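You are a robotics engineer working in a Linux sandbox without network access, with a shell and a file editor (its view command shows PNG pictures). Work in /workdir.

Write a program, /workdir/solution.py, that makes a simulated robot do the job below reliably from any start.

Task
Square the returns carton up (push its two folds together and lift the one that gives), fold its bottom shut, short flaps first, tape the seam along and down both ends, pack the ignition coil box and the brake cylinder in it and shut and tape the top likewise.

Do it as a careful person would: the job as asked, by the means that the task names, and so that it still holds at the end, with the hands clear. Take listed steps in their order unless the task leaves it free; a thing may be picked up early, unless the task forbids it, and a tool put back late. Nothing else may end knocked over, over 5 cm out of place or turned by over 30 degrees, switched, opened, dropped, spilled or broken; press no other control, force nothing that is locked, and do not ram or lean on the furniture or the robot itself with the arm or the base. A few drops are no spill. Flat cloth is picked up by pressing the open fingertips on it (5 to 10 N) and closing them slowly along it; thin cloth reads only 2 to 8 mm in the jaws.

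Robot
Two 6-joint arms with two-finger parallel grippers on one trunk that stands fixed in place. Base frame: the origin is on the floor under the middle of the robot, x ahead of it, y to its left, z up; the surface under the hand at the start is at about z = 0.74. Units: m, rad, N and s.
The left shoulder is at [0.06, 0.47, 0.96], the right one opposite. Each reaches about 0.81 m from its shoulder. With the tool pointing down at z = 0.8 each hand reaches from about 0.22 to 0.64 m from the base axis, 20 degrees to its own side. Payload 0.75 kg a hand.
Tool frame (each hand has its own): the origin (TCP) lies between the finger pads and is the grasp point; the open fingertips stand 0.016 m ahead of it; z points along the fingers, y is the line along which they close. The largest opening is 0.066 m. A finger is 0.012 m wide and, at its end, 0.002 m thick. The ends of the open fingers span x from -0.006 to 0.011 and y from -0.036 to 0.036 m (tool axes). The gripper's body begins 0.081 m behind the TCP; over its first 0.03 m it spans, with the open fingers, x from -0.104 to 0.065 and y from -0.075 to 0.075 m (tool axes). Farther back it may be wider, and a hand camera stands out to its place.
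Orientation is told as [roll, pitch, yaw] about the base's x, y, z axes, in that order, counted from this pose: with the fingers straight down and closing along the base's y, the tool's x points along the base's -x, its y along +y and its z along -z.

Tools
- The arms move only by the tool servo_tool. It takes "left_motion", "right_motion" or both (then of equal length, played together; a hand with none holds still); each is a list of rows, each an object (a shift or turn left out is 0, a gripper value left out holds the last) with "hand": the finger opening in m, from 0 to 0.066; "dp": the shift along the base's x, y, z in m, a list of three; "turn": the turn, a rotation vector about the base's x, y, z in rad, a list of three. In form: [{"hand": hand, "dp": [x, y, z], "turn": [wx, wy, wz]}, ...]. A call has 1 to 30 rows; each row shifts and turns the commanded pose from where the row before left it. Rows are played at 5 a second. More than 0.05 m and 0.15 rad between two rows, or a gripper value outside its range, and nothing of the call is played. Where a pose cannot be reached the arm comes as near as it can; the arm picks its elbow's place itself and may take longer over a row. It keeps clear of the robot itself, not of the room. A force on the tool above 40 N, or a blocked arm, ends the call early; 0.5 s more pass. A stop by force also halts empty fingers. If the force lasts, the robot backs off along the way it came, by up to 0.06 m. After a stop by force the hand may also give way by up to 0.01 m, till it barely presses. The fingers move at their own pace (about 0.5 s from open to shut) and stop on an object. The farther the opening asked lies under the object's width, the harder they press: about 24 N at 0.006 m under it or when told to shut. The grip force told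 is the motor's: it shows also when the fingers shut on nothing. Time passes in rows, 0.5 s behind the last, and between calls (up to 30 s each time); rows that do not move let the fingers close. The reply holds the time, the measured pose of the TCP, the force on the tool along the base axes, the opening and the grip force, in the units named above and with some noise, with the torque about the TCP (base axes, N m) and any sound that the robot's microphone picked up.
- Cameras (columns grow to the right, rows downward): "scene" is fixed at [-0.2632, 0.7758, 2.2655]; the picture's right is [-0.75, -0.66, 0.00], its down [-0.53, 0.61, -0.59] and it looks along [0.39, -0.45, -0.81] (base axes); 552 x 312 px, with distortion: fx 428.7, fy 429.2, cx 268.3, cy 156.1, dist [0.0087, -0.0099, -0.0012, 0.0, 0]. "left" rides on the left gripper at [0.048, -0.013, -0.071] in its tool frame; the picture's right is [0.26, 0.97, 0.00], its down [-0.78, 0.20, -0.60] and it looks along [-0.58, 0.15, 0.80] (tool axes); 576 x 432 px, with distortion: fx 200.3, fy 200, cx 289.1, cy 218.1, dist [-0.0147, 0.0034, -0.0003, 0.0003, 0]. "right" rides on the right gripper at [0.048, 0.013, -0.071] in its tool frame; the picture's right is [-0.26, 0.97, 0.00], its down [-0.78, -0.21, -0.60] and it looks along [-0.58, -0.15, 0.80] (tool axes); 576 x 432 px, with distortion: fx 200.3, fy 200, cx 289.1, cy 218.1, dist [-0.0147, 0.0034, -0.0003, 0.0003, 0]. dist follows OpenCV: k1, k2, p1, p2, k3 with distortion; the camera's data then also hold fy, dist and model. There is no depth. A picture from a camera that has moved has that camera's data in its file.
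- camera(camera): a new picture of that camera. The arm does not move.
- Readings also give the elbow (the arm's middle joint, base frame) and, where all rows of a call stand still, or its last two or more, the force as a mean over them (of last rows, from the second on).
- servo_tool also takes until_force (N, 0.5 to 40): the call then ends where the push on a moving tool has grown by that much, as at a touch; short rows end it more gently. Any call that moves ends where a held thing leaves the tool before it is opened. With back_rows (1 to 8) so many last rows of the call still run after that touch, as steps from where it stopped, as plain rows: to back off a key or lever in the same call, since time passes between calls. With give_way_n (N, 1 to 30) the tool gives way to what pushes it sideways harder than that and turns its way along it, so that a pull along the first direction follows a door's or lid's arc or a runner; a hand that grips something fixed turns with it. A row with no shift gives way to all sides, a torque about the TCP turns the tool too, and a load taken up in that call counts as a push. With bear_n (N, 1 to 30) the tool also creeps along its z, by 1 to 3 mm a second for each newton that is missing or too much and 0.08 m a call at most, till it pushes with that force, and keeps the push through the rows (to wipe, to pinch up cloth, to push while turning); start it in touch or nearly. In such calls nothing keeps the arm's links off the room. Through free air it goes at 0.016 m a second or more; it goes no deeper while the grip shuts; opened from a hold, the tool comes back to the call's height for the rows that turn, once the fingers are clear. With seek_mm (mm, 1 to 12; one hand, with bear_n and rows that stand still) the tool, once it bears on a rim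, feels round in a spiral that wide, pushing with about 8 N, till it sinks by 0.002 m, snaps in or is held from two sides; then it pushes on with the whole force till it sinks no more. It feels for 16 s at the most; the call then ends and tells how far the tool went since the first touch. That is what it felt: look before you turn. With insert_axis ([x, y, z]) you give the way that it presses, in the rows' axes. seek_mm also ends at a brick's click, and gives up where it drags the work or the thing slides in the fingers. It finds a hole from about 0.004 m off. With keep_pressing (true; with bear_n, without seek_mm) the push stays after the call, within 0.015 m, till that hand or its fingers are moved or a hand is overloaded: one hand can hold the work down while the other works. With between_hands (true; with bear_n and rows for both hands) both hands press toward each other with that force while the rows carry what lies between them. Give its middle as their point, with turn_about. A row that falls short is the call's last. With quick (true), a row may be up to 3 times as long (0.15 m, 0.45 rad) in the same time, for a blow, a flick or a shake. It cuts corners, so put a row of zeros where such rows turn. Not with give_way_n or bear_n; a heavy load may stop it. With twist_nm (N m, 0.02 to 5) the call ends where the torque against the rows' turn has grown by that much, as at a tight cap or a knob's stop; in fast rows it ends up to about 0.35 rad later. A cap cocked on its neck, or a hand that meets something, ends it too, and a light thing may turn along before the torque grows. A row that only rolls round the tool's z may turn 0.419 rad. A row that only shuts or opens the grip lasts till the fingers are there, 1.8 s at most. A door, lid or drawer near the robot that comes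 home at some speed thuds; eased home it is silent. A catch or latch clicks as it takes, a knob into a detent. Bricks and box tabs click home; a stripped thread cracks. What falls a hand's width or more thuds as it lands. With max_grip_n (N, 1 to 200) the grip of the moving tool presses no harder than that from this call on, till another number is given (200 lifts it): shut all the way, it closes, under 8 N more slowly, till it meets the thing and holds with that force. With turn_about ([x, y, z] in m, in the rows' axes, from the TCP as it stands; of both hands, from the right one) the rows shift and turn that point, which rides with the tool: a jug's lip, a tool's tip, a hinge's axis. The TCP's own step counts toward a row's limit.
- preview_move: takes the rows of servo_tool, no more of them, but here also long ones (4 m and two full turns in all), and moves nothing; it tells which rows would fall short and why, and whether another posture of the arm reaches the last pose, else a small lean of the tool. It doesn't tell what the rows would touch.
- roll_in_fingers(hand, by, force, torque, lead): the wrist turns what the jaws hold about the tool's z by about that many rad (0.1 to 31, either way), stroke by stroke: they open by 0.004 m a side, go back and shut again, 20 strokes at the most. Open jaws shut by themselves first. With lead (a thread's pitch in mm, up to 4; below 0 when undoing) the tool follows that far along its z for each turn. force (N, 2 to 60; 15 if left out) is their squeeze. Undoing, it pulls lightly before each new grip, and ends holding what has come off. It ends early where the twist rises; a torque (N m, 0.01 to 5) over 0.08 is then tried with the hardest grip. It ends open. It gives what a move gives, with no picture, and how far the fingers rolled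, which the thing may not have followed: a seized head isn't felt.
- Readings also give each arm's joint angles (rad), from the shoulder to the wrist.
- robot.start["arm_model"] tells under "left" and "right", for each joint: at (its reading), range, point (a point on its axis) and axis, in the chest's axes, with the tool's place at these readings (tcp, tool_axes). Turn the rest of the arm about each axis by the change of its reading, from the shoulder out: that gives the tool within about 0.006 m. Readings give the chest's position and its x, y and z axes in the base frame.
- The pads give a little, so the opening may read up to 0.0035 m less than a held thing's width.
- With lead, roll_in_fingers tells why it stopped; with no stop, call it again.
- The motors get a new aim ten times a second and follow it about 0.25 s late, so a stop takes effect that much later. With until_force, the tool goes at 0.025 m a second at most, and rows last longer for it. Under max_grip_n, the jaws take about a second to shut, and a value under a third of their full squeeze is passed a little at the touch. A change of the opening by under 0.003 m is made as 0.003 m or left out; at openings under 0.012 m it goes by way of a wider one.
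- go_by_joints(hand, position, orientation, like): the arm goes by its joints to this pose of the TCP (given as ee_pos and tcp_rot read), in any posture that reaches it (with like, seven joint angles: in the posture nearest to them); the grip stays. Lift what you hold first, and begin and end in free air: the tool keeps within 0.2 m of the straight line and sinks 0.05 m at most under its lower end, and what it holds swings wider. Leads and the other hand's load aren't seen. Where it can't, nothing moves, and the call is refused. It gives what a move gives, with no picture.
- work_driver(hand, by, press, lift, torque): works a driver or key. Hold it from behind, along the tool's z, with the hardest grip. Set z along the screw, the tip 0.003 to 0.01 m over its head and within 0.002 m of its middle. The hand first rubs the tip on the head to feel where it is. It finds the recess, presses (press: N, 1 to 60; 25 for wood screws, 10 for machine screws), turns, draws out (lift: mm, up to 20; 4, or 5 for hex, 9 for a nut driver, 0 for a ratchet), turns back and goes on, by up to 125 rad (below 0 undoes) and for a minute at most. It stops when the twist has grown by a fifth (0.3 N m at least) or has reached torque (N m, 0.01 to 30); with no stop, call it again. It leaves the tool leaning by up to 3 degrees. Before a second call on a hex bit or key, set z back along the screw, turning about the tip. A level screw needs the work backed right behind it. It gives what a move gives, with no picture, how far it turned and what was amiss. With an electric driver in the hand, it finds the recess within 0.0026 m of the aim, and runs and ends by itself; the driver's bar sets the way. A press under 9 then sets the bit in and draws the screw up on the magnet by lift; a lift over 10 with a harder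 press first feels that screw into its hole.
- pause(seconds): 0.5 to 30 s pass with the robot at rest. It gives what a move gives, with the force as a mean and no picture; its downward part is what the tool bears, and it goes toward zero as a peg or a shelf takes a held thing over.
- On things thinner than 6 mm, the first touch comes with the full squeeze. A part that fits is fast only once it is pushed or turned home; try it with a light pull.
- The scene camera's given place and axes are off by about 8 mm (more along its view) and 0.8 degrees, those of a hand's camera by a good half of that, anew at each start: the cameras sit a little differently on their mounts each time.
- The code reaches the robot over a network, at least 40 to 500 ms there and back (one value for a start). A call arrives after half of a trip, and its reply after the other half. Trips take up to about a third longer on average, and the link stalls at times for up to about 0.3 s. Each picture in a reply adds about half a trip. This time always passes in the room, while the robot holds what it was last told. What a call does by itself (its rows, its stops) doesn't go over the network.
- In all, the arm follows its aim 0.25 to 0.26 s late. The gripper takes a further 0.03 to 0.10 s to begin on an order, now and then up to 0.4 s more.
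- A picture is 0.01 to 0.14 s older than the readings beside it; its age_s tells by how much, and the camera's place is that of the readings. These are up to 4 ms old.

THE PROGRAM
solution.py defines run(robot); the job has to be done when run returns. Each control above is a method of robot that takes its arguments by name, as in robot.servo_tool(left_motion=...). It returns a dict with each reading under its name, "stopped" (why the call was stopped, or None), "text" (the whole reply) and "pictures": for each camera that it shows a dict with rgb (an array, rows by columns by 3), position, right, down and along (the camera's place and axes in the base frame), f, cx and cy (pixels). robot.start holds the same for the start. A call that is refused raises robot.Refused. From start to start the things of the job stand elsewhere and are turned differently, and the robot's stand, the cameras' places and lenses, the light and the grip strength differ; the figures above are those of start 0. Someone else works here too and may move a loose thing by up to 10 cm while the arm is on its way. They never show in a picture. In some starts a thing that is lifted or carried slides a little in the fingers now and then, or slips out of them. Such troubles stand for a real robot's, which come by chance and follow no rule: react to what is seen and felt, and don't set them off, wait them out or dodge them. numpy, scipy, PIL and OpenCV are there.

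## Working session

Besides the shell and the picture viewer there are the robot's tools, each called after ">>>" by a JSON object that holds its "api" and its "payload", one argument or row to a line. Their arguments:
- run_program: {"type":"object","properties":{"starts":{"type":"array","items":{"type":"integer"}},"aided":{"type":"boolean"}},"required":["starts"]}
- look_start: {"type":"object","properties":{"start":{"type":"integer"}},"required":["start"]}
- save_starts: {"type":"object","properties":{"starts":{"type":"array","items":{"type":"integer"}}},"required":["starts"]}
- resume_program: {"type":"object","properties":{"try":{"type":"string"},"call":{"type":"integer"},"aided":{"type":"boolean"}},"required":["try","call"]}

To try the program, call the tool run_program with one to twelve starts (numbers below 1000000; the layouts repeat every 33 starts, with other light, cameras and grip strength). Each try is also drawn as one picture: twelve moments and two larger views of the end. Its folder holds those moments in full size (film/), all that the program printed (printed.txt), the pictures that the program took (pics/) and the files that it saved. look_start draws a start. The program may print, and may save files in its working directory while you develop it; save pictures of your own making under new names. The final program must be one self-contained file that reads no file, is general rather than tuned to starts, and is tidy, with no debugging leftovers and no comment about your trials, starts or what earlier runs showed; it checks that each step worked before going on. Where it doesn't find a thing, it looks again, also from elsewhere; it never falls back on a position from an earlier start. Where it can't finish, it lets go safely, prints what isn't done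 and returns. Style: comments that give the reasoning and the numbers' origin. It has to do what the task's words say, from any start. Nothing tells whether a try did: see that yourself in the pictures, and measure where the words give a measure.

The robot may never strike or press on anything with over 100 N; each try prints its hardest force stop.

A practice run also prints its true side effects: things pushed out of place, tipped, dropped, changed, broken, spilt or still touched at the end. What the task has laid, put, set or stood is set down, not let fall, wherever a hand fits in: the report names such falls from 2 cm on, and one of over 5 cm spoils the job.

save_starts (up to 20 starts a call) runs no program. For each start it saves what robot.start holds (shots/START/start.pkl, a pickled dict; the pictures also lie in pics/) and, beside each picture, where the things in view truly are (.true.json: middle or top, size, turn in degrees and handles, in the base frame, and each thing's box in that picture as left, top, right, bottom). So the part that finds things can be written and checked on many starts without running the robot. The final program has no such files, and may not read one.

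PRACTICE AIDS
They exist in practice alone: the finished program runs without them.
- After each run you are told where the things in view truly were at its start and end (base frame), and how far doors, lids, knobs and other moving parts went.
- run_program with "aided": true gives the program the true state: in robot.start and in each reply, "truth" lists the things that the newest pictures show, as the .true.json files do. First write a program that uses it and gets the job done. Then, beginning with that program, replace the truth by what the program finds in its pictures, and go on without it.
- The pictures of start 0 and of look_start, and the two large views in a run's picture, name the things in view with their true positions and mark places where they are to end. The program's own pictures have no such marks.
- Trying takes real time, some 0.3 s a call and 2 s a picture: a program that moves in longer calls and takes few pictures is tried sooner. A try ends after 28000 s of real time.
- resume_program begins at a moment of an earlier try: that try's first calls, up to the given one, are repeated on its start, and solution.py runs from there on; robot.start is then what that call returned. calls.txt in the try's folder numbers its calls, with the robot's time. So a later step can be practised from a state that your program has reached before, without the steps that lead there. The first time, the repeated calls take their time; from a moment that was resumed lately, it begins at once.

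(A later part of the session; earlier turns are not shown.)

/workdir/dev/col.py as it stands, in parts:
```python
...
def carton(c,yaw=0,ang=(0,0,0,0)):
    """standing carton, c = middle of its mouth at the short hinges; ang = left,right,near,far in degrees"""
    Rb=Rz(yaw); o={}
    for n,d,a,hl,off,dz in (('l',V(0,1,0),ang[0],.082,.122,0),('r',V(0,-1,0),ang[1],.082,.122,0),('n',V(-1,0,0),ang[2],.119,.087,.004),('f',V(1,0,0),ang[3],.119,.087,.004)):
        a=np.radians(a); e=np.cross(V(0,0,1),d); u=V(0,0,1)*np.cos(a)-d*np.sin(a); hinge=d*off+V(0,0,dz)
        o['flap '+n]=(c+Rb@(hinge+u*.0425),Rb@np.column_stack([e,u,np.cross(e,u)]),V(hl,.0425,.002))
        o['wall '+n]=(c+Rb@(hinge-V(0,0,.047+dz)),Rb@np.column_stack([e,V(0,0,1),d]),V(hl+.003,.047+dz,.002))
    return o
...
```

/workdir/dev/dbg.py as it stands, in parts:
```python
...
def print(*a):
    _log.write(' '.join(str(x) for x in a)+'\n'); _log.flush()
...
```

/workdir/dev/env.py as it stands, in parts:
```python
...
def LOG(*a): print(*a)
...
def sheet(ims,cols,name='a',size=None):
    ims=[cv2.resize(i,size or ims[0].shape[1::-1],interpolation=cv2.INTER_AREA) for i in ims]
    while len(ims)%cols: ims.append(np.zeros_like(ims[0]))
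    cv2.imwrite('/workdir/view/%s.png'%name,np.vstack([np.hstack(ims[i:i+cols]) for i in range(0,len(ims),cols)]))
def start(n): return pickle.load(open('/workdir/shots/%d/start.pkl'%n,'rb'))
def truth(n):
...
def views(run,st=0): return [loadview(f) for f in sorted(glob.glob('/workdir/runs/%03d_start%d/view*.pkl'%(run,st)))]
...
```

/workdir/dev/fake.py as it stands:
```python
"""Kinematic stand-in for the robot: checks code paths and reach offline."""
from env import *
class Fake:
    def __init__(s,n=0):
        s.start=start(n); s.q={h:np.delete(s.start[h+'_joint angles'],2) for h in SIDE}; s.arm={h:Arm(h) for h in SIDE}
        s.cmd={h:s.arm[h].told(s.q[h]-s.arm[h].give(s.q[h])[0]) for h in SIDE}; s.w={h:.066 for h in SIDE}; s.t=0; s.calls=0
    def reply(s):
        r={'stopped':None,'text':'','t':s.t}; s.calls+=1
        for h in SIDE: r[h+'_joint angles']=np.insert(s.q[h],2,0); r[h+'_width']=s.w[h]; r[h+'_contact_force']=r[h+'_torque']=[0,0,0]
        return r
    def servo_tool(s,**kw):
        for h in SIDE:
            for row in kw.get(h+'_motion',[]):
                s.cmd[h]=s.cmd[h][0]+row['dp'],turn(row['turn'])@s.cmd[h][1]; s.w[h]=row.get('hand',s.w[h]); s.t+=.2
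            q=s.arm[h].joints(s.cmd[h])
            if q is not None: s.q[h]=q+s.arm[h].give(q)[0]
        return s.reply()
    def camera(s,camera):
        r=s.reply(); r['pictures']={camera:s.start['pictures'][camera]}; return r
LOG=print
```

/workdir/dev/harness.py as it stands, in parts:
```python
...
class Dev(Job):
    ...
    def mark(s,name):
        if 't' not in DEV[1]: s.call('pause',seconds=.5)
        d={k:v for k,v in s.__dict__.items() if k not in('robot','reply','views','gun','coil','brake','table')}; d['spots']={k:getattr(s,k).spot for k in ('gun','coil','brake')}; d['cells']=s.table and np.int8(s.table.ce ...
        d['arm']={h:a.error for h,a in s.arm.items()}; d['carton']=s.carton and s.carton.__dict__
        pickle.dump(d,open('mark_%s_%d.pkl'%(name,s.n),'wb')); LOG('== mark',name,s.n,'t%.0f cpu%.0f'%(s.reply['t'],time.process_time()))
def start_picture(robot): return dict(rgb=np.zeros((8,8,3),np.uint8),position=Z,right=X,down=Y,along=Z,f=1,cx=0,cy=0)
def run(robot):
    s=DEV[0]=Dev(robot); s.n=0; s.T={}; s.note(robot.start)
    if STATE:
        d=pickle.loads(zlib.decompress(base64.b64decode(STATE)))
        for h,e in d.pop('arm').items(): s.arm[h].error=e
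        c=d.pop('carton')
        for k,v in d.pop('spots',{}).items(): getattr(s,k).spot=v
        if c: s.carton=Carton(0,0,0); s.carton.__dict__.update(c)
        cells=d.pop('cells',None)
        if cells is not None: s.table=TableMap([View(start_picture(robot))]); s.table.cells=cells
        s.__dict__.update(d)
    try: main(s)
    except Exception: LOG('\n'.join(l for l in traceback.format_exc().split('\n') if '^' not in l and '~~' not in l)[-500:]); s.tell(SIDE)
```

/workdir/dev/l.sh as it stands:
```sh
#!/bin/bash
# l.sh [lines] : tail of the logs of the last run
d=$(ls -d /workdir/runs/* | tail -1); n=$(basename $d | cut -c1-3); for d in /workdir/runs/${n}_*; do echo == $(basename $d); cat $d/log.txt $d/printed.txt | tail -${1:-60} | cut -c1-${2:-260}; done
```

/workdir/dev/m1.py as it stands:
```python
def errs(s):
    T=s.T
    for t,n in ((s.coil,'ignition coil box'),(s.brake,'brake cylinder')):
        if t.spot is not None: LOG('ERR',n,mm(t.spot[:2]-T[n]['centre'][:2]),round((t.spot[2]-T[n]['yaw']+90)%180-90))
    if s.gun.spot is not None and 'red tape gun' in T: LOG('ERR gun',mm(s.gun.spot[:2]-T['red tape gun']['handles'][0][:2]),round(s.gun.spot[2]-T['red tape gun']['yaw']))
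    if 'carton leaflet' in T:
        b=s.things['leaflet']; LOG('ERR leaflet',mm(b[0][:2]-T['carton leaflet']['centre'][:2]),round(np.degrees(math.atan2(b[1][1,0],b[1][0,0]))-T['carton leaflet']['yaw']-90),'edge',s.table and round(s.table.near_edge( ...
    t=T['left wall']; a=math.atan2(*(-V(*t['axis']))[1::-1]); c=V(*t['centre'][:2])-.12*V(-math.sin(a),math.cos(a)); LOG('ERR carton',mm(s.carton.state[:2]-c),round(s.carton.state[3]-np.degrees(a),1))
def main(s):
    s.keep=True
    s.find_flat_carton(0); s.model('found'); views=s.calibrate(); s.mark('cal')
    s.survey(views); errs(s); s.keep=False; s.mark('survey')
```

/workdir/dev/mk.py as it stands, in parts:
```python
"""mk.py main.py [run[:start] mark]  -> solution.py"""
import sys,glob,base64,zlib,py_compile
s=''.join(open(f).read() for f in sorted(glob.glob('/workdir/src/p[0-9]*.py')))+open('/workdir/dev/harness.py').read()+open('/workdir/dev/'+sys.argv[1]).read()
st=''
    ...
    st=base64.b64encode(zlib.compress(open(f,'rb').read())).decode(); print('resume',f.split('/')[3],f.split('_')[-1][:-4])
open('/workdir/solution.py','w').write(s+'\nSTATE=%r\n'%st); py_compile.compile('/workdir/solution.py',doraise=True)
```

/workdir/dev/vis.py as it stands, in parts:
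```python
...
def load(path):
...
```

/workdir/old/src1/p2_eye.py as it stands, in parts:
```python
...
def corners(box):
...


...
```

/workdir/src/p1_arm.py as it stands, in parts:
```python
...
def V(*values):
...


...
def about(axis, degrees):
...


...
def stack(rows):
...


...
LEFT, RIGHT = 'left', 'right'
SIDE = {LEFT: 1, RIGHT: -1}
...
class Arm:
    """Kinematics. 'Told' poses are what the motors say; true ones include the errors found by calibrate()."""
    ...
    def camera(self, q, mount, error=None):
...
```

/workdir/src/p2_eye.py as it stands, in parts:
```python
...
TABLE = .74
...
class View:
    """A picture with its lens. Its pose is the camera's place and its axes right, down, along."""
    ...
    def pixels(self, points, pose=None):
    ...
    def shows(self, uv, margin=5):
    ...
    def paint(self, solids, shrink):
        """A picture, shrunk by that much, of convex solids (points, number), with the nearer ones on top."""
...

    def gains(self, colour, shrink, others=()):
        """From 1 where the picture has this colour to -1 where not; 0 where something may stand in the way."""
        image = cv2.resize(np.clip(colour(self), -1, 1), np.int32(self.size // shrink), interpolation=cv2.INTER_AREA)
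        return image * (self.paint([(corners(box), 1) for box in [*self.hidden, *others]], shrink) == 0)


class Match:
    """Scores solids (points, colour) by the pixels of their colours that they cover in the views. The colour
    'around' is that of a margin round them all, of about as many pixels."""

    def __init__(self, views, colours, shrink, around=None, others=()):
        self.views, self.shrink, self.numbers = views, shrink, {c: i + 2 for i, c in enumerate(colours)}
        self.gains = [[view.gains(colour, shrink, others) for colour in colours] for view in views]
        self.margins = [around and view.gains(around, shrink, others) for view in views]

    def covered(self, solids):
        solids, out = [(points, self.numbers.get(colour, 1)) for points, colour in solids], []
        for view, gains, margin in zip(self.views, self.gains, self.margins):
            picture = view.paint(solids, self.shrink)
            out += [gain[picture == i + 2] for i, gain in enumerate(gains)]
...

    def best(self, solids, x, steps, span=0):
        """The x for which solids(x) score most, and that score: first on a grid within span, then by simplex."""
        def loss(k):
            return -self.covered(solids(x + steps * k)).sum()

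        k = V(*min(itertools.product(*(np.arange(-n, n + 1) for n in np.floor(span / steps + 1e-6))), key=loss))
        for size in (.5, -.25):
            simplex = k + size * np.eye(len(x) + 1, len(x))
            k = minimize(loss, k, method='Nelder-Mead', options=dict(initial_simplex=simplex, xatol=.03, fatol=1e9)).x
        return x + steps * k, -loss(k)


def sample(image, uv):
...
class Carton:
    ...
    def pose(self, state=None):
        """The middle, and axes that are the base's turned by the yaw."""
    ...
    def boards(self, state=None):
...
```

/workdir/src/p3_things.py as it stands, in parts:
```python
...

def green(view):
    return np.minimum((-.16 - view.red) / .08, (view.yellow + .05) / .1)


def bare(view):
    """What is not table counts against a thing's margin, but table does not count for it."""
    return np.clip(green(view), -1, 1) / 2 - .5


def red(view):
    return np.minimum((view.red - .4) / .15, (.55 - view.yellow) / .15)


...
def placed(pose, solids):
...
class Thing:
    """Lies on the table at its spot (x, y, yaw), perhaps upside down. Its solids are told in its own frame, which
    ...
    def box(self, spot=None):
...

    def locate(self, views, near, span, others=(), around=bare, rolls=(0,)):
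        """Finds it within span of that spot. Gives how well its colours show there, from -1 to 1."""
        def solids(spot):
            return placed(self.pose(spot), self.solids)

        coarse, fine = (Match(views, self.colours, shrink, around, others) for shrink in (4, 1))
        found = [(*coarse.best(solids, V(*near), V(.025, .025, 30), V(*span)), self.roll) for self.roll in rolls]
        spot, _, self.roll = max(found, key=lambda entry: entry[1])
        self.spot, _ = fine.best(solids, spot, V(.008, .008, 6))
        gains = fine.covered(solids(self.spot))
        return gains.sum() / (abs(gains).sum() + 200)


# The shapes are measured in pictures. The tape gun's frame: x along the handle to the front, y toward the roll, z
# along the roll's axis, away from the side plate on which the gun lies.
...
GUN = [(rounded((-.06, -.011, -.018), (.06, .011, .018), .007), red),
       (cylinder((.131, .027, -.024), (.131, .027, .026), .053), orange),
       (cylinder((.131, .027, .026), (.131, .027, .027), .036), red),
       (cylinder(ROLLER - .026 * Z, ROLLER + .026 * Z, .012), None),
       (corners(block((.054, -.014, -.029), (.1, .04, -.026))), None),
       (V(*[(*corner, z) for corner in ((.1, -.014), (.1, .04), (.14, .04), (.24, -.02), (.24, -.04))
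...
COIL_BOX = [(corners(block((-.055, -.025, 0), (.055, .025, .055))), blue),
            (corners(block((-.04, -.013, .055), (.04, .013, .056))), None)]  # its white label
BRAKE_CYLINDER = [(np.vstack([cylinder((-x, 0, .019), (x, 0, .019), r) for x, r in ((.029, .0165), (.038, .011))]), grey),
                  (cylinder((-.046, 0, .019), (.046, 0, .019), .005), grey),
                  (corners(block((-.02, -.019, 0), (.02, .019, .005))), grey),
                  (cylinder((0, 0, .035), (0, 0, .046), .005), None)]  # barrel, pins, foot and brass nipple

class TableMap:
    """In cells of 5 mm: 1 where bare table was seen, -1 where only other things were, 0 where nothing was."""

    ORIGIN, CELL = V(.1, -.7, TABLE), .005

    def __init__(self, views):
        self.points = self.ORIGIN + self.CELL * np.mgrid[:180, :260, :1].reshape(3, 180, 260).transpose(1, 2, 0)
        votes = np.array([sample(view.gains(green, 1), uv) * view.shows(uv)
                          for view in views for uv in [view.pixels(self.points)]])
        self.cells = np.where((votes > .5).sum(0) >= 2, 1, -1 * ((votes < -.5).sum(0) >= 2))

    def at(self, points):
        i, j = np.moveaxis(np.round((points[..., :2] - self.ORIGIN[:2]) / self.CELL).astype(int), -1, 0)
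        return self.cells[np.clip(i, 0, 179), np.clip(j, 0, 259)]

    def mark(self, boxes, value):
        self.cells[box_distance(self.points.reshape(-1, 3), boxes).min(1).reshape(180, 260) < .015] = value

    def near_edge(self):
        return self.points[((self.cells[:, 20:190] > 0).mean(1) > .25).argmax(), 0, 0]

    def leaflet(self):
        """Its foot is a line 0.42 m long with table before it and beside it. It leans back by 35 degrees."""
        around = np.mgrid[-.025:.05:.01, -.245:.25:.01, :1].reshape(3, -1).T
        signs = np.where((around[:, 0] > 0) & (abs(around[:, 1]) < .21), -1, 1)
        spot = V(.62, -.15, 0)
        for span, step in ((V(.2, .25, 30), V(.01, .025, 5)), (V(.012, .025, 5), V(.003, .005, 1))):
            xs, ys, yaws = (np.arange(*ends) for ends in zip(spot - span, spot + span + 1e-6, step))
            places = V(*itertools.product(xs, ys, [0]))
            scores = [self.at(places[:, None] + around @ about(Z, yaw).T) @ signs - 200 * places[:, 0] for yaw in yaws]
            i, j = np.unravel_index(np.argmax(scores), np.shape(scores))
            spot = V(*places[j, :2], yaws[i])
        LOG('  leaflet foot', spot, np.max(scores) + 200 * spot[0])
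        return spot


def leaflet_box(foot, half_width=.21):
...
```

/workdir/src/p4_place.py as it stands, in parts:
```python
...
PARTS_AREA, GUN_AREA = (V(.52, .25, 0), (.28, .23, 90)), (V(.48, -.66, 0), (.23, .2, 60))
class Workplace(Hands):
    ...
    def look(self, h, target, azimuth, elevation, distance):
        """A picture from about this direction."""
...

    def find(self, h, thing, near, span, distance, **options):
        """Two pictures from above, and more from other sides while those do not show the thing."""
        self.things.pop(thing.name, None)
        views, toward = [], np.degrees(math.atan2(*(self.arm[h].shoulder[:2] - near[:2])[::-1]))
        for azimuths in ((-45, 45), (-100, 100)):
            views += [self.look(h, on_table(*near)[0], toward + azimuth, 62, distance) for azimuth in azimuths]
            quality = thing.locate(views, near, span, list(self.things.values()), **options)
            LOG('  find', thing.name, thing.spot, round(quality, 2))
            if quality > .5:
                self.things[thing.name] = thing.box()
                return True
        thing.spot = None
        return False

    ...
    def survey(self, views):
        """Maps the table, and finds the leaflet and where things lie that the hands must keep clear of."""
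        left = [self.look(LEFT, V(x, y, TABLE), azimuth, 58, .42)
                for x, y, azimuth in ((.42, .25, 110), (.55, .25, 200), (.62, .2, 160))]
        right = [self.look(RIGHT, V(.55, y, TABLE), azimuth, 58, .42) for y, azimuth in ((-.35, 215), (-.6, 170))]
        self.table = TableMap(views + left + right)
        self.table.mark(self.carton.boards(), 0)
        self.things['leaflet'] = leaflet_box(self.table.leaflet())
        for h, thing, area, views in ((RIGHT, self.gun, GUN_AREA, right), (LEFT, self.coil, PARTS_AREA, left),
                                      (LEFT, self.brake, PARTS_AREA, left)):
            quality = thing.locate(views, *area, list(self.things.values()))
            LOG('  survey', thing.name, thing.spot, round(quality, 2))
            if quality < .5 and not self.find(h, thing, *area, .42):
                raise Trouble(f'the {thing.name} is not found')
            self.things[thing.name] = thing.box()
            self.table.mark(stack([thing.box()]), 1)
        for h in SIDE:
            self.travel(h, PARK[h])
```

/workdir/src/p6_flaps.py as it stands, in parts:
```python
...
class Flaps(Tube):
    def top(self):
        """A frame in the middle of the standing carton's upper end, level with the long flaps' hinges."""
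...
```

View /workdir/view/a.png

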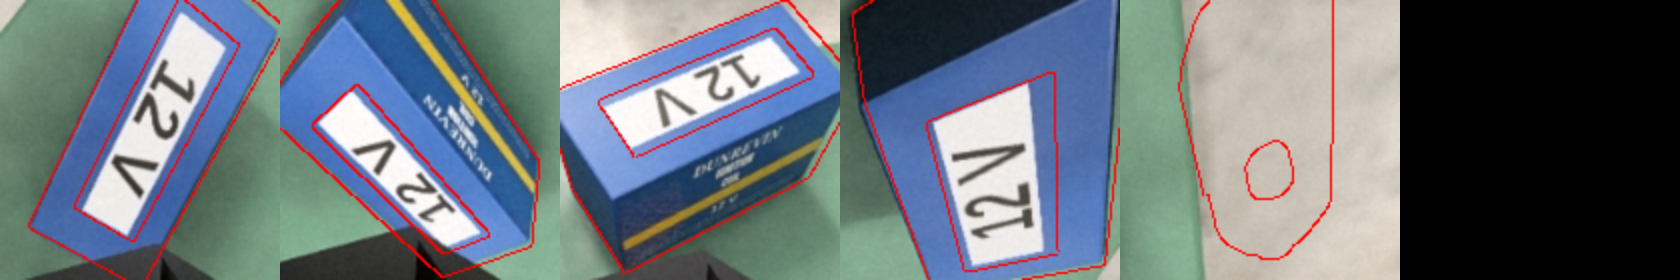

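```bash
cd /workdir/dev && cat > dry.py <<'E'
"""dry.py: runs solution.py against the kinematic stand-in"""
import os,sys,tempfile,pickle,numpy as np
os.chdir(tempfile.mkdtemp()); G={}; exec(compile(open('/workdir/solution.py').read(),'solution.py','exec'),G)
src=open('/workdir/dev/fake.py').read().replace('from env import *','').replace('LOG=print','')
G['start']=lambda n: pickle.load(open('/workdir/shots/%d/start.pkl'%n,'rb')); exec(src,G)
f=G['Fake'](0)
if G['STATE']:
    import zlib,base64; d=pickle.loads(zlib.decompress(base64.b64decode(G['STATE']))); f.q=dict(d['q']); f.cmd=dict(d['sent']); f.start=dict(f.reply(),pictures=f.start['pictures'])
G['Carton'].search=lambda *a,**k:1000; G['Carton'].fit=lambda *a,**k:(1,200)
def _loc(s,v,near,span,*a,**k):
    if s.spot is None: s.spot=np.array({'tape gun':(.478,-.64,0),'ignition coil box':(.461,.373,14),'brake cylinder':(.409,.245,80)}[s.name],float)
    return 1
G['Thing'].locate=_loc
G['track']=lambda views,scene,guess,spread,reaches:(guess,0*guess,[np.ones(50,bool)]*len(views))
G['Hands'].touch=lambda *a,**k:None
G['TableMap'].leaflet=lambda s:np.array([.62,-.15,0])
G['run'](f); L=open('log.txt').read().split('\n'); print('\n'.join(L[-int(sys.argv[1]) if len(sys.argv)>1 else -8:]),f.calls,'calls')
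E
python3 mk.py m1.py && time python3 dry.py 20
```

```text
   model found c(380,-200,747) y0.0 W2.0 [0 0 0 0 0 0 0 0] | true b: t:
calib [(50, 50), (50, 50), (50, 50), (50, 50), (50, 50), (50, 50), (50, 50), (50, 50), (50, 50), (50, 50), (50, 50), (50, 50), (50, 50), (50, 50), (50, 50), (50, 50), (50, 50), (50, 50), (50, 50), (50, 50)] [ 0.38 -0.2   0.  ] [0 0 0 0 0 0 0 0 0 0 0 0 0 0 0 0 0 0] [0 0 0 0 0 0 0 0 0 0 0 0 0 0 0 0 0 0]
== mark cal 52 t76 cpu2
  survey tape gun [ 0.478 -0.64   0.   ] 1
  survey ignition coil box [ 0.461  0.373 14.   ] 1
  survey brake cylinder [ 0.409  0.245 80.   ] 1
Traceback (most recent call last):
  File "solution.py", line 1359, in run
    try: main(s)
  File "solution.py", line 1372, in main
    s.survey(views); errs(s); s.keep=False; s.mark('survey')
  File "solution.py", line 1364, in errs
    if t.spot is not None: LOG('ERR',n,mm(t.spot[:2]-T[n]['centre'][:2]),round((t.spot[2]-T[n]['yaw']+90)%180-90))
KeyError: 'ignition coil box'

#64 t93  L(350,420,1095) e0,0,5 F0,0,0 w0 R(353,-419,1090) e3,1,0 F0,0,0 w0 b: t:
 64 calls
real	0m2.889s
user	0m2.746s
sys	0m0.269s
```

>>> {"api": "run_program", "payload": {
  "starts": [1],
  "aided": true
}}

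```text
start 1: the program ran to its end; ended at 144 s after 71 calls; force stops 0; side effects: none; picture: runs/085_start1/film.png
truly, at the start (base frame, m): returns carton middle [0.323, -0.015, 0.742], turned -65.0 degrees; ignition coil box middle [0.54, 0.191, 0.767], turned -119.0 degrees; returns carton inside top [0.283, -0.034, 0.828], turned -65.0 degrees; brake cylinder middle [0.342, 0.187, 0.763], turned -175.0 degrees; returns carton back wall middle [0.396, -0.169, 0.752], turned to 178.0 degrees (shut 90.0, open 0.0); returns carton back bottom flap middle [0.311, -0.209, 0.752], turned to 0.0 degrees (shut 90.0, open 0.0); returns carton front bottom flap middle [0.238, -0.055, 0.742], turned to 0.0 degrees (shut 90.0, open 0.0); returns carton back top flap middle [0.481, -0.128, 0.752], turned to 0.0 degrees (shut 90.0, open 0.0); returns carton left wall middle [0.308, 0.017, 0.749], turned to 2.0 degrees (shut 90.0, open 0.0); returns carton left bottom flap middle [0.227, -0.022, 0.749], turned to 0.0 degrees (shut 90.0, open 0.0); returns carton front top flap middle [0.408, 0.025, 0.742], turned to 0.0 degrees (shut 90.0, open 0.0); returns carton left top flap middle [0.389, 0.055, 0.749], turned to 0.0 degrees (shut 90.0, open 0.0); carton leaflet middle [0.687, -0.186, 0.873], turned -98.0 degrees
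truly, at the end (base frame, m): returns carton middle [0.323, -0.015, 0.742], turned -65.0 degrees; ignition coil box middle [0.54, 0.191, 0.767], turned -119.0 degrees; returns carton inside top [0.283, -0.034, 0.828], turned -65.0 degrees; brake cylinder middle [0.342, 0.187, 0.763], turned -175.0 degrees; returns carton left top flap middle [0.389, 0.055, 0.749], turned to 0.0 degrees (shut 90.0, open 0.0); returns carton front top flap middle [0.408, 0.025, 0.742], turned to 0.0 degrees (shut 90.0, open 0.0); red tape gun middle [0.458, -0.67, 0.769], turned 10.0 degrees; returns carton left wall middle [0.308, 0.017, 0.749], turned to 2.0 degrees (shut 90.0, open 0.0); returns carton left bottom flap middle [0.227, -0.022, 0.749], turned to 0.0 degrees (shut 90.0, open 0.0); returns carton front bottom flap middle [0.238, -0.055, 0.742], turned to 0.0 degrees (shut 90.0, open 0.0); returns carton back top flap middle [0.481, -0.128, 0.752], turned to 0.0 degrees (shut 90.0, open 0.0); returns carton back wall middle [0.396, -0.169, 0.752], turned to 178.0 degrees (shut 90.0, open 0.0); returns carton right top flap middle [0.492, -0.162, 0.745], turned to -0.0 degrees (shut 90.0, open 0.0); returns carton right wall middle [0.411, -0.2, 0.745], turned to 2.0 degrees (shut 90.0, open 0.0); returns carton back bottom flap middle [0.311, -0.209, 0.752], turned to 0.0 degrees (shut 90.0, open 0.0)
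truly, parts that move: returns carton back wall turns from 90 (shut) to 0 (open) degrees: 178 at the start, 178 to 178 on the way, 178 at the end; returns carton back bottom flap turns from 90 (shut) to 0 (open) degrees: 0 at the start, 0 to 0 on the way, 0 at the end; returns carton front bottom flap turns from 90 (shut) to 0 (open) degrees: 0 at the start, 0 to 0 on the way, 0 at the end; returns carton back top flap turns from 90 (shut) to 0 (open) degrees: 0 at the start, 0 to 0 on the way, 0 at the end; returns carton left wall turns from 90 (shut) to 0 (open) degrees: 2 at the start, 2 to 2 on the way, 2 at the end; returns carton left bottom flap turns from 90 (shut) to 0 (open) degrees: 0 at the start, 0 to 0 on the way, 0 at the end; returns carton front top flap turns from 90 (shut) to 0 (open) degrees: 0 at the start, 0 to 0 on the way, 0 at the end; returns carton left top flap turns from 90 (shut) to 0 (open) degrees: 0 at the start, 0 to 0 on the way, 0 at the end
```

```bash
cd /workdir/dev && ./l.sh 30 400; ls ../runs/085_start1; python3 - <<'E'
from env import *
vs=views(85,1); print(len(vs))
sheet([v.rgb[:,:,::-1] for v in vs[:4]+vs[24:]],4,size=(432,324))
E
```

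```text
== 085_start1
   model found c(364,-79,747) y25.5 W2.0 [0 0 0 0 0 0 0 0] | true l(308,17,749) W2 b:l0,b0 t:b0
calib [(54, 63), (62, 74), (53, 58), (15, 23), (69, 72), (38, 39), (53, 54), (1, 23), (50, 66), (26, 31), (61, 78), (34, 34), (42, 48), (50, 59), (55, 61), (41, 42), (57, 58), (27, 30), (49, 53), (53, 60)] [ 0.3541 -0.0941 25.5307] [ -8  -2  -1  34  14 -65   0   3  -1  -1  -1   1  -2   0  -3   3  -6   1] [-5  0 -2 17 28 16  0 -2  2 -1  0 -1 -6 -4  6 -4 -4  1]
== mark cal 53 t105 cpu6
  leaflet foot [ 0.59  -0.175 -7.   ] 393.0
  survey tape gun [ 0.3655 -0.7059 10.2817] 0.66
  survey ignition coil box [ 0.2394  0.3617 31.    ] 0.0
  find ignition coil box [ 0.2408  0.2875 30.    ] 0.0
  find ignition coil box [  0.4406   0.025  -96.125 ] -0.52
Traceback (most recent call last):
  File "solution.py", line 1359, in run
    try: main(s)
  File "solution.py", line 1372, in main
    s.survey(views); errs(s); s.keep=False; s.mark('survey')
  File "solution.py", line 988, in survey
    raise Trouble(f'the {thing.name} is not found')
<run_path>.Trouble: the ignition coil box is not found

#71 t143  L(393,109,1029) e-1,-2,3 F4,-8,2 w0 R(397,-568,1046) e-3,-1,1 F2,-1,0 w0 c(360,-92,747) y25.4 W2 b:l0,f0,b0 t:l0,r0,f0,b0
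calls.txt
film
film.png
fit053_0.jpg
fit053_1.jpg
fit053_2.jpg
log.txt
mark_cal_53.pkl
pics
printed.txt
solution.py
view003.pkl
view004.pkl
view006.pkl
view008.pkl
view010.pkl
view012.pkl
view014.pkl
view016.pkl
view019.pkl
view021.pkl
view023.pkl
view025.pkl
view027.pkl
view029.pkl
view032.pkl
view034.pkl
view036.pkl
view038.pkl
view040.pkl
view042.pkl
view045.pkl
view047.pkl
view049.pkl
view051.pkl
view055.pkl
view057.pkl
view059.pkl
view061.pkl
view063.pkl
view065.pkl
view067.pkl
view069.pkl
view071.pkl
33
```

View /workdir/view/a.png

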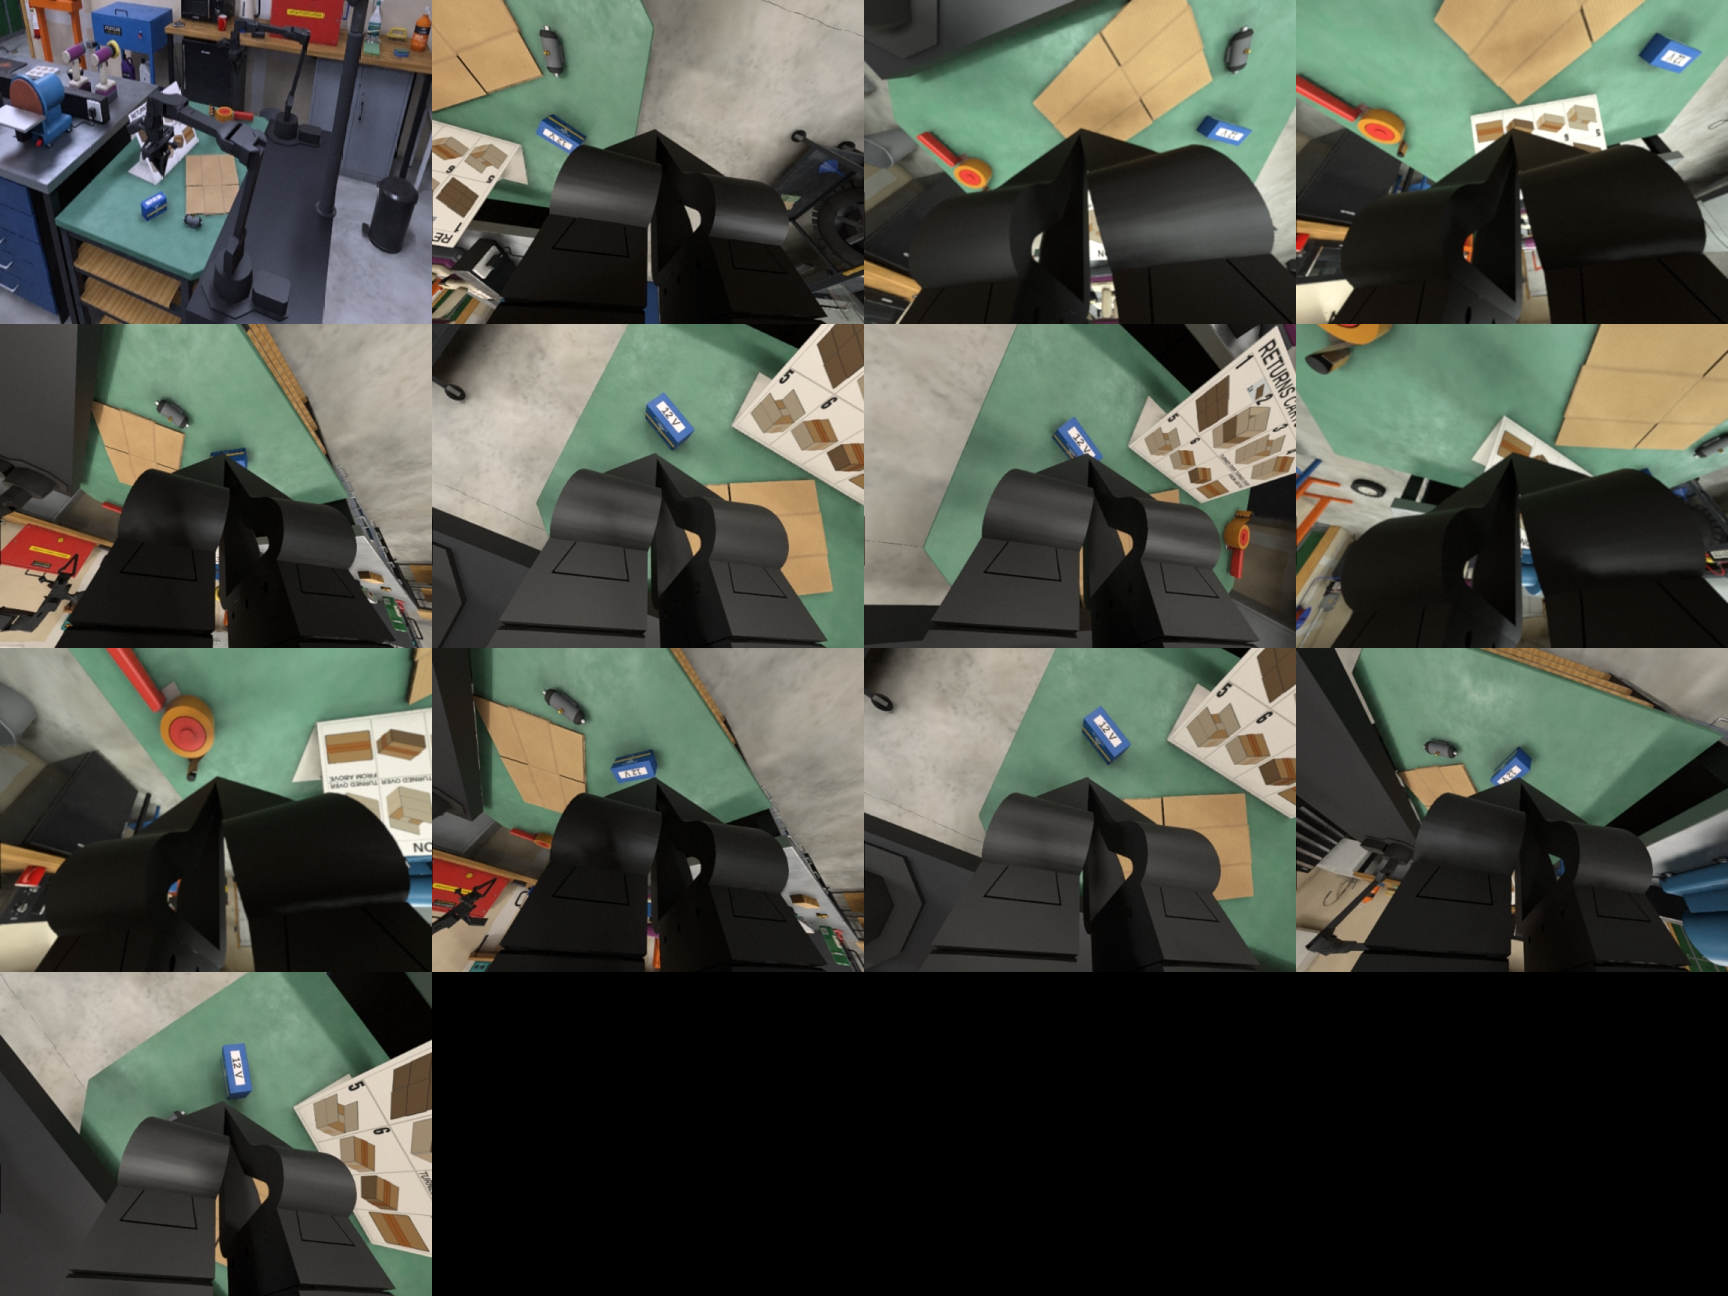

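```bash
cd /workdir && python3 - <<'E'
p='src/p2_eye.py'; s=open(p).read()
a=s.index("    def gains(self, colour"); b=s.index("    def best(self, solids")
s=s[:a]+'''    def gains(self, colour, shrink, others=(), within=None):
        """From 1 where the picture has this colour to -1 where not; 0 where something may stand in the way, and
        outside the outline 'within'."""
        image = cv2.resize(np.clip(colour(self), -1, 1), np.int32(self.size // shrink), interpolation=cv2.INTER_AREA)
        if within is not None:
            rays = self.rays(np.indices(image.shape)[::-1].reshape(2, -1).T * shrink + (shrink - 1) / 2)
            image *= within(self.pose[0] + rays * (self.pose[0][2] - TABLE) / np.maximum(-rays[:, 2:], .01)).reshape(image.shape)
        return image * (self.paint([(corners(box), 1) for box in [*self.hidden, *others]], shrink) == 0)


class Match:
    """Scores solids (points, colour) by the pixels of their colours that they cover in the views. A pixel of
    another colour counts down to 'worst'."""

    def __init__(self, views, colours, shrink, worst=-1, **limits):
        self.views, self.shrink, self.numbers = views, shrink, {c: i + 2 for i, c in enumerate(colours)}
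        self.gains = [[np.maximum(view.gains(c, shrink, **limits), worst) for c in colours] for view in views]

    def covered(self, solids):
        solids = [(points, self.numbers.get(colour, 1)) for points, colour in solids]
        pictures = [view.paint(solids, self.shrink) for view in self.views]
        return np.concatenate([gain[picture == i + 2] for picture, gains in zip(pictures, self.gains)
                               for i, gain in enumerate(gains)])

'''+s[b:]
open(p,'w').write(s)
p='src/p3_things.py'; s=open(p).read()
a=s.index("def bare(view)"); b=s.index("def red(view)")
s=s[:a]+s[b:]
s=s.replace("def locate(self, views, near, span, others=(), around=bare, rolls=(0,)):","def locate(self, views, near, span, rolls=(0,), **limits):")
s=s.replace("coarse, fine = (Match(views, self.colours, shrink, around, others) for shrink in (4, 1))","coarse, fine = Match(views, self.colours, 4, -.2, **limits), Match(views, self.colours, 1, **limits)")
a=s.index("class TableMap"); b=s.index("    def leaflet(self)")
s=s[:a]+'''class TableMap:
    """In cells of 5 mm: 1 where bare table was seen, -1 where only other things were, 0 where nothing was. The
    table's top is the convex hull of the first kind."""

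    ORIGIN, CELL, SHAPE = V(.1, -1.05, TABLE), .005, (180, 330)

    def __init__(self, views):
        self.points = self.ORIGIN + self.CELL * np.stack([*np.indices(self.SHAPE), np.zeros(self.SHAPE)], -1)
        votes = np.array([sample(view.gains(green, 1), uv) * view.shows(uv)
                          for view in views for uv in [view.pixels(self.points)]])
        yes, no = (votes > .5).sum(0), (votes < -.5).sum(0)
        self.cells = np.where(yes >= 2, 1, -1 * (no >= 2))
        sure = cv2.morphologyEx(np.uint8((yes >= 2) & (yes > no)), cv2.MORPH_OPEN, np.ones((7, 7)))
        self.top = cv2.fillConvexPoly(0 * sure, cv2.convexHull(cv2.findNonZero(sure)), 1)

    def index(self, points):
        cell = np.clip(np.round((points[..., :2] - self.ORIGIN[:2]) / self.CELL), 0, V(*self.SHAPE) - 1)
        return tuple(np.moveaxis(cell.astype(int), -1, 0))

    def at(self, points):
        return self.cells[self.index(points)]

    def bears(self, points):
        return self.top[self.index(points)] > 0

    def near_edge(self):
        return self.points[(self.top[:, 130:230].mean(1) > .5).argmax(), 0, 0]

'''+s[b:]
open(p,'w').write(s)
p='src/p4_place.py'; s=open(p).read()
s=s.replace("thing.locate(views, near, span, list(self.things.values()), **options)","self.locate(thing, views, near, span, **options)")
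s=s.replace("thing.locate(views, *area, list(self.things.values()))","self.locate(thing, views, *area)")
s=s.replace("""    def find(self, h, thing,""","""    def locate(self, thing, views, near, span, **options):
        return thing.locate(views, near, span, others=list(self.things.values()), within=self.table.bears, **options)

    def find(self, h, thing,""")
s=s.replace("        self.table.mark(self.carton.boards(), 0)\n","").replace("            self.table.mark(stack([thing.box()]), 1)\n","")
open(p,'w').write(s)
p='dev/harness.py'; s=open(p).read()
s=s.replace("d['cells']=s.table and np.int8(s.table.cells)","d['cells']=s.table and np.int8([s.table.cells,s.table.top])")
s=s.replace("s.table=TableMap([View(start_picture(robot))]); s.table.cells=cells","s.table=TableMap.__new__(TableMap); s.table.cells,s.table.top=cells; s.table.points=TableMap.ORIGIN+.005*np.stack([*np.indices(TableMap.SHAPE),np.zeros(TableMap.SHAPE)],-1)")
open(p,'w').write(s)
E
cd dev; cat > c.py <<'E'
from env import *
run,st=int(sys.argv[1]),int(sys.argv[2])
vs=views(run,st); ims=[]; T={}
for v in vs: T.update(v.T)
t0=time.time(); tm=TableMap(vs[4:29]); things={'leaflet':leaflet_box(tm.leaflet())}; print(tm.near_edge(),time.time()-t0)
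ims.append(cv2.cvtColor(np.uint8((tm.cells+1)*60+tm.top*120)[::-1,::-1],cv2.COLOR_GRAY2BGR))
for th,n,area,w in ((Thing('g',.029,GUN),'red tape gun',GUN_AREA,vs[27:29]),(Thing('c',0,COIL_BOX),'ignition coil box',PARTS_AREA,vs[24:27]),(Thing('b',0,BRAKE_CYLINDER),'brake cylinder',PARTS_AREA,vs[24:27])):
    t0=time.time(); q=th.locate(w,*area,others=list(things.values()),within=tm.bears); t=T[n]; print(th.spot,t.get('handles',[t['centre']])[0],t['yaw'],q,time.time()-t0); things[n]=th.box()
    for v in w:
        im=v.rgb[:,:,::-1].copy(); P=v.paint([(p,1 if c else 2) for p,c in placed(th.pose(),th.solids)],1); im[cv2.Canny(P*80,10,20)>0]=(0,0,255)
        uv=v.pixels(th.box()[0]); r=45 if th.name!='g' else 110; im=cv2.copyMakeBorder(im,r,r,r,r,0)
        if v.shows(uv,0): x,y=np.int32(uv)+r; ims.append(im[y-r:y+r,x-r:x+r])
sheet(ims,5,size=(280,280))
E
python3 c.py 85 1
```

```text
  leaflet foot [ 0.61 -0.18 -6.  ] 378.0
0.175 0.5838234424591064
[ 0.3651 -0.7056 10.032 ] [0.369, -0.703, 0.769] 10.0 0.9105783 1.7611157894134521
[   0.5356    0.1883 -118.3219] [0.54, 0.191, 0.767] -119.0 0.6022538 1.3996920585632324
[ 0.6562  0.414  -4.9698] [0.342, 0.187, 0.763] -175.0 0.7744562 2.802685499191284
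```

View /workdir/view/a.png

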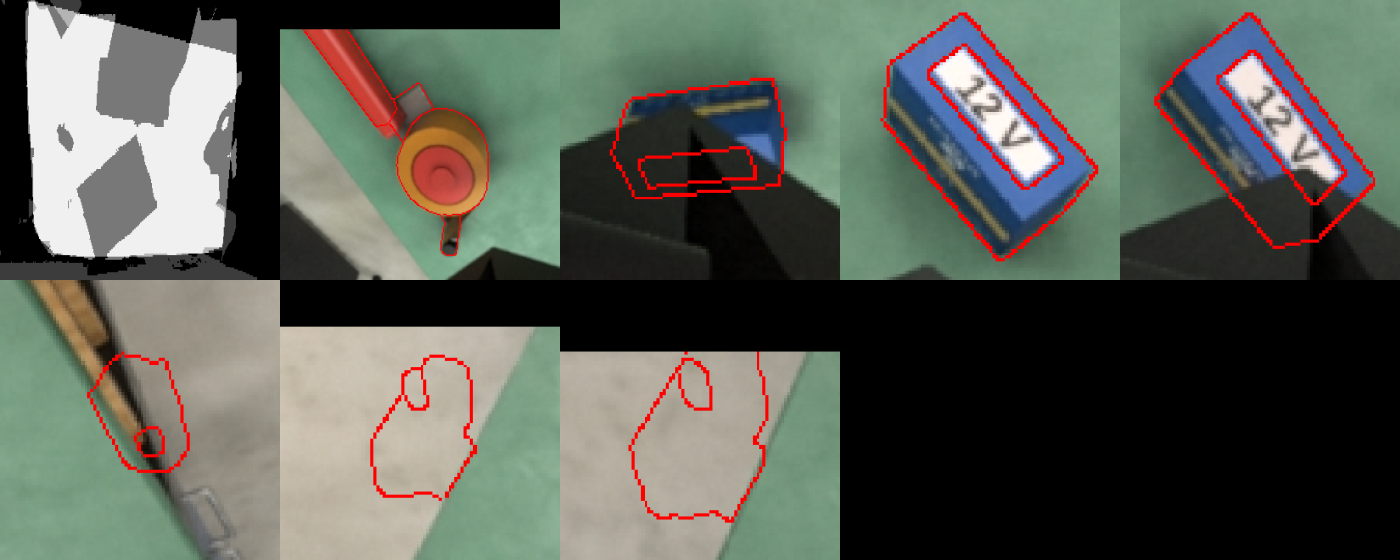

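```bash
cd /workdir && python3 - <<'E'
p='src/p2_eye.py'; s=open(p).read()
a=s.index("    def gains(self, colour"); b=s.index("    def covered(self, solids")
s=s[:a]+'''    def gains(self, colour, shrink, others=()):
        """From 1 where the picture has this colour to -1 where not; 0 where something may stand in the way."""
        image = cv2.resize(np.clip(colour(self), -1, 1), np.int32(self.size // shrink), interpolation=cv2.INTER_AREA)
        return image * (self.paint([(corners(box), 1) for box in [*self.hidden, *others]], shrink) == 0)

    def at(self, image, points):
        """What an image of this view's size holds where the points show; 0 outside it."""
        uv = self.pixels(points)
        return sample(image, uv) * self.shows(uv)


class Match:
    """Scores solids (points, colour) by the pixels of their colours that they cover in the views."""

    def __init__(self, views, colours, shrink, others=()):
        self.views, self.shrink, self.numbers = views, shrink, {c: i + 2 for i, c in enumerate(colours)}
        self.gains = [[view.gains(colour, shrink, others) for colour in colours] for view in views]

'''+s[b:]
open(p,'w').write(s)
p='src/p3_things.py'; s=open(p).read()
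a=s.index("    def locate(self"); b=s.index("# The shapes are measured")
s=s[:a]+'''    def plan(self, yaw):
        """Its coloured parts from above, in the cells of the table's map."""
        shape = np.zeros((81, 81), np.float32)
        for points, colour in placed(self.pose((0, 0, yaw)), self.solids):
            if colour:
                cv2.fillConvexPoly(shape, cv2.convexHull(np.int32(points[:, 1::-1] / CELL + 40.5)), 1)
        return shape

    def locate(self, views, near, span, table, others=(), rolls=(0,)):
        """Finds it within span of that spot: roughly in a plan of where the views agree on its colours, then in
        the four views that show it largest. Gives how well its colours show there, from -1 to 1."""
        def solids(spot):
            return placed(self.pose(spot), self.solids)

        match, level = Match(views, self.colours, 1, others), table.points + Z * (self.height + self.bounds[0][2])
        votes = np.array([view.at(np.max(gains, 0), level) for view, gains in zip(views, match.gains)])
        plan = np.where(table.top, votes.sum(0) / (abs(votes).sum(0) + 1), -.3)
        outside, found = (abs(table.points[..., :2] - near[:2]) > span[:2]).any(-1), []
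        for self.roll, yaw in itertools.product(rolls, near[2] + np.arange(-span[2], span[2] + 1, 10)):
            score = cv2.filter2D(plan, -1, self.plan(yaw)) - 1e6 * outside
            found.append((score.max(), self.roll, *table.points.reshape(-1, 3)[score.argmax(), :2], yaw))
        _, self.roll, *spot = max(found)
        sizes = [abs(Match([view], self.colours, 4, others).covered(solids(spot))).sum() for view in views]
        match = Match([views[i] for i in np.argsort(sizes)[-4:]], self.colours, 1, others)
        self.spot, _ = match.best(solids, V(*spot), V(.008, .008, 10), V(.008, .008, 10))
        gains = match.covered(solids(self.spot))
        return gains.sum() / (abs(gains).sum() + 200)


'''+s[b:]
a=s.index("class TableMap"); b=s.index("    def leaflet(self)")
s=s[:a]+'''class TableMap:
    """In each cell: 1 where bare table was seen, -1 where only other things were, 0 where nothing was. The top is
    the convex hull of the table, less 15 mm for its side faces, which are green too."""

    def __init__(self, views):
        self.points = V(.1, -1.05, TABLE) + CELL * np.stack([*np.indices((180, 330)), np.zeros((180, 330))], -1)
        votes = np.array([view.at(view.gains(green, 1), self.points) for view in views])
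        yes, no = (votes > .5).sum(0), (votes < -.5).sum(0)
        self.cells, square = np.where(yes >= 2, 1, -1 * (no >= 2)), np.ones((7, 7))
        sure = cv2.morphologyEx(np.uint8((yes >= 2) & (yes > no)), cv2.MORPH_OPEN, square)
        self.top = cv2.erode(cv2.fillConvexPoly(0 * sure, cv2.convexHull(cv2.findNonZero(sure)), 1), square) > 0

    def index(self, points):
        cell = np.clip(np.round((points - self.points[0, 0])[..., :2] / CELL), 0, V(*self.top.shape) - 1)
        return tuple(np.moveaxis(cell.astype(int), -1, 0))

    def near_edge(self):
        return self.points[(self.top[:, 130:230].mean(1) > .5).argmax(), 0, 0]

'''+s[b:]
s=s.replace("scores = [self.at(places[:, None] + around @ about(Z, yaw).T) @ signs - 200 * places[:, 0] for yaw in yaws]","scores = [self.cells[self.index(places[:, None] + around @ about(Z, yaw).T)] @ signs - 200 * places[:, 0]\n                      for yaw in yaws]")
s=s.replace("def green(view):","CELL = .005\n\n\ndef green(view):")
open(p,'w').write(s)
p='src/p4_place.py'; s=open(p).read()
s=s.replace("thing.locate(views, near, span, others=list(self.things.values()), within=self.table.bears, **options)","thing.locate(views, near, span, self.table, list(self.things.values()), **options)")
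a=s.index("        left = [self.look(LEFT"); b=s.index("            LOG('  survey'")
s=s[:a]+'''        views = views + [self.look(h, V(x, y, TABLE), azimuth, 58, .42) for h, x, y, azimuth in (
            (LEFT, .35, .25, 110), (LEFT, .5, .3, 200), (LEFT, .65, .2, 160), (RIGHT, .55, -.35, 215),
            (RIGHT, .45, -.65, 90), (RIGHT, .6, -.65, 170))]
        self.table = TableMap(views)
        self.things['leaflet'] = leaflet_box(self.table.leaflet())
        for h, thing, area in ((RIGHT, self.gun, GUN_AREA), (LEFT, self.coil, PARTS_AREA), (LEFT, self.brake, PARTS_AREA)):
            quality = self.locate(thing, views, *area)
'''+s[b:]
open(p,'w').write(s)
p='dev/harness.py'; s=open(p).read()
s=s.replace("s.table.cells,s.table.top=cells; s.table.points=TableMap.ORIGIN+.005*np.stack([*np.indices(TableMap.SHAPE),np.zeros(TableMap.SHAPE)],-1)","s.table.cells,s.table.top=cells[0],cells[1]>0; s.table.points=V(.1,-1.05,TABLE)+.005*np.stack([*np.indices((180,330)),np.zeros((180,330))],-1)")
open(p,'w').write(s)
E
cd dev; cat > c.py <<'E'
from env import *
run=int(sys.argv[1]); ims=[]
for st in map(int,sys.argv[2:]):
  vs=views(run,st); T={}
  for v in vs: T.update(v.T)
  vs=vs[4:30]; arm={h:Arm(h) for h in SIDE}; M=pickle.load(open(glob.glob('/workdir/runs/%03d_start%d/mark_cal*'%(run,st))[0],'rb'))
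  for v in vs: v.pose=arm[v.hand].camera(v.q,v.mount,M['arm'][v.hand])
  t0=time.time(); tm=TableMap(vs); things={'leaflet':leaflet_box(tm.leaflet())}; print(tm.near_edge(),time.time()-t0)
  ims.append(cv2.cvtColor(np.uint8((tm.cells+1)*60+tm.top*120)[::-1,::-1],cv2.COLOR_GRAY2BGR))
  for th,n,area in ((Thing('g',.029,GUN),'red tape gun',GUN_AREA),(Thing('c',0,COIL_BOX),'ignition coil box',PARTS_AREA),(Thing('b',0,BRAKE_CYLINDER),'brake cylinder',PARTS_AREA)):
    t0=time.time(); q=th.locate(vs,*area,tm,list(things.values())); t=T[n]; print(th.spot,t.get('handles',[t['centre']])[0],t['yaw'],q,time.time()-t0); things[n]=th.box()
    w=sorted(vs,key=lambda v:-Match([v],th.colours,2).covered(placed(th.pose(),th.solids)).sum())[:3]
    for v in w:
        im=v.rgb[:,:,::-1].copy(); P=v.paint([(p,1 if c else 2) for p,c in placed(th.pose(),th.solids)],1); im[cv2.Canny(P*80,10,20)>0]=(0,0,255)
        uv=v.pixels(th.box()[0]); r=45 if th.name!='g' else 110; im=cv2.copyMakeBorder(im,r,r,r,r,0)
        if v.shows(uv,0): x,y=np.int32(uv)+r; ims.append(im[y-r:y+r,x-r:x+r])
sheet(ims,5,size=(280,280))
E
python3 c.py 85 1
```

```text
  leaflet foot [ 0.59  -0.175 -8.   ] 396.0
0.17 0.4039013385772705
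[ 0.365  -0.7057  9.8821] [0.369, -0.703, 0.769] 10.0 0.9035059 0.7512514591217041
[ 0.5342  0.1886 60.7494] [0.54, 0.191, 0.767] -119.0 0.56829095 0.4272632598876953
[0.3363 0.183  4.4446] [0.342, 0.187, 0.763] -175.0 0.8579269 0.5410041809082031
```

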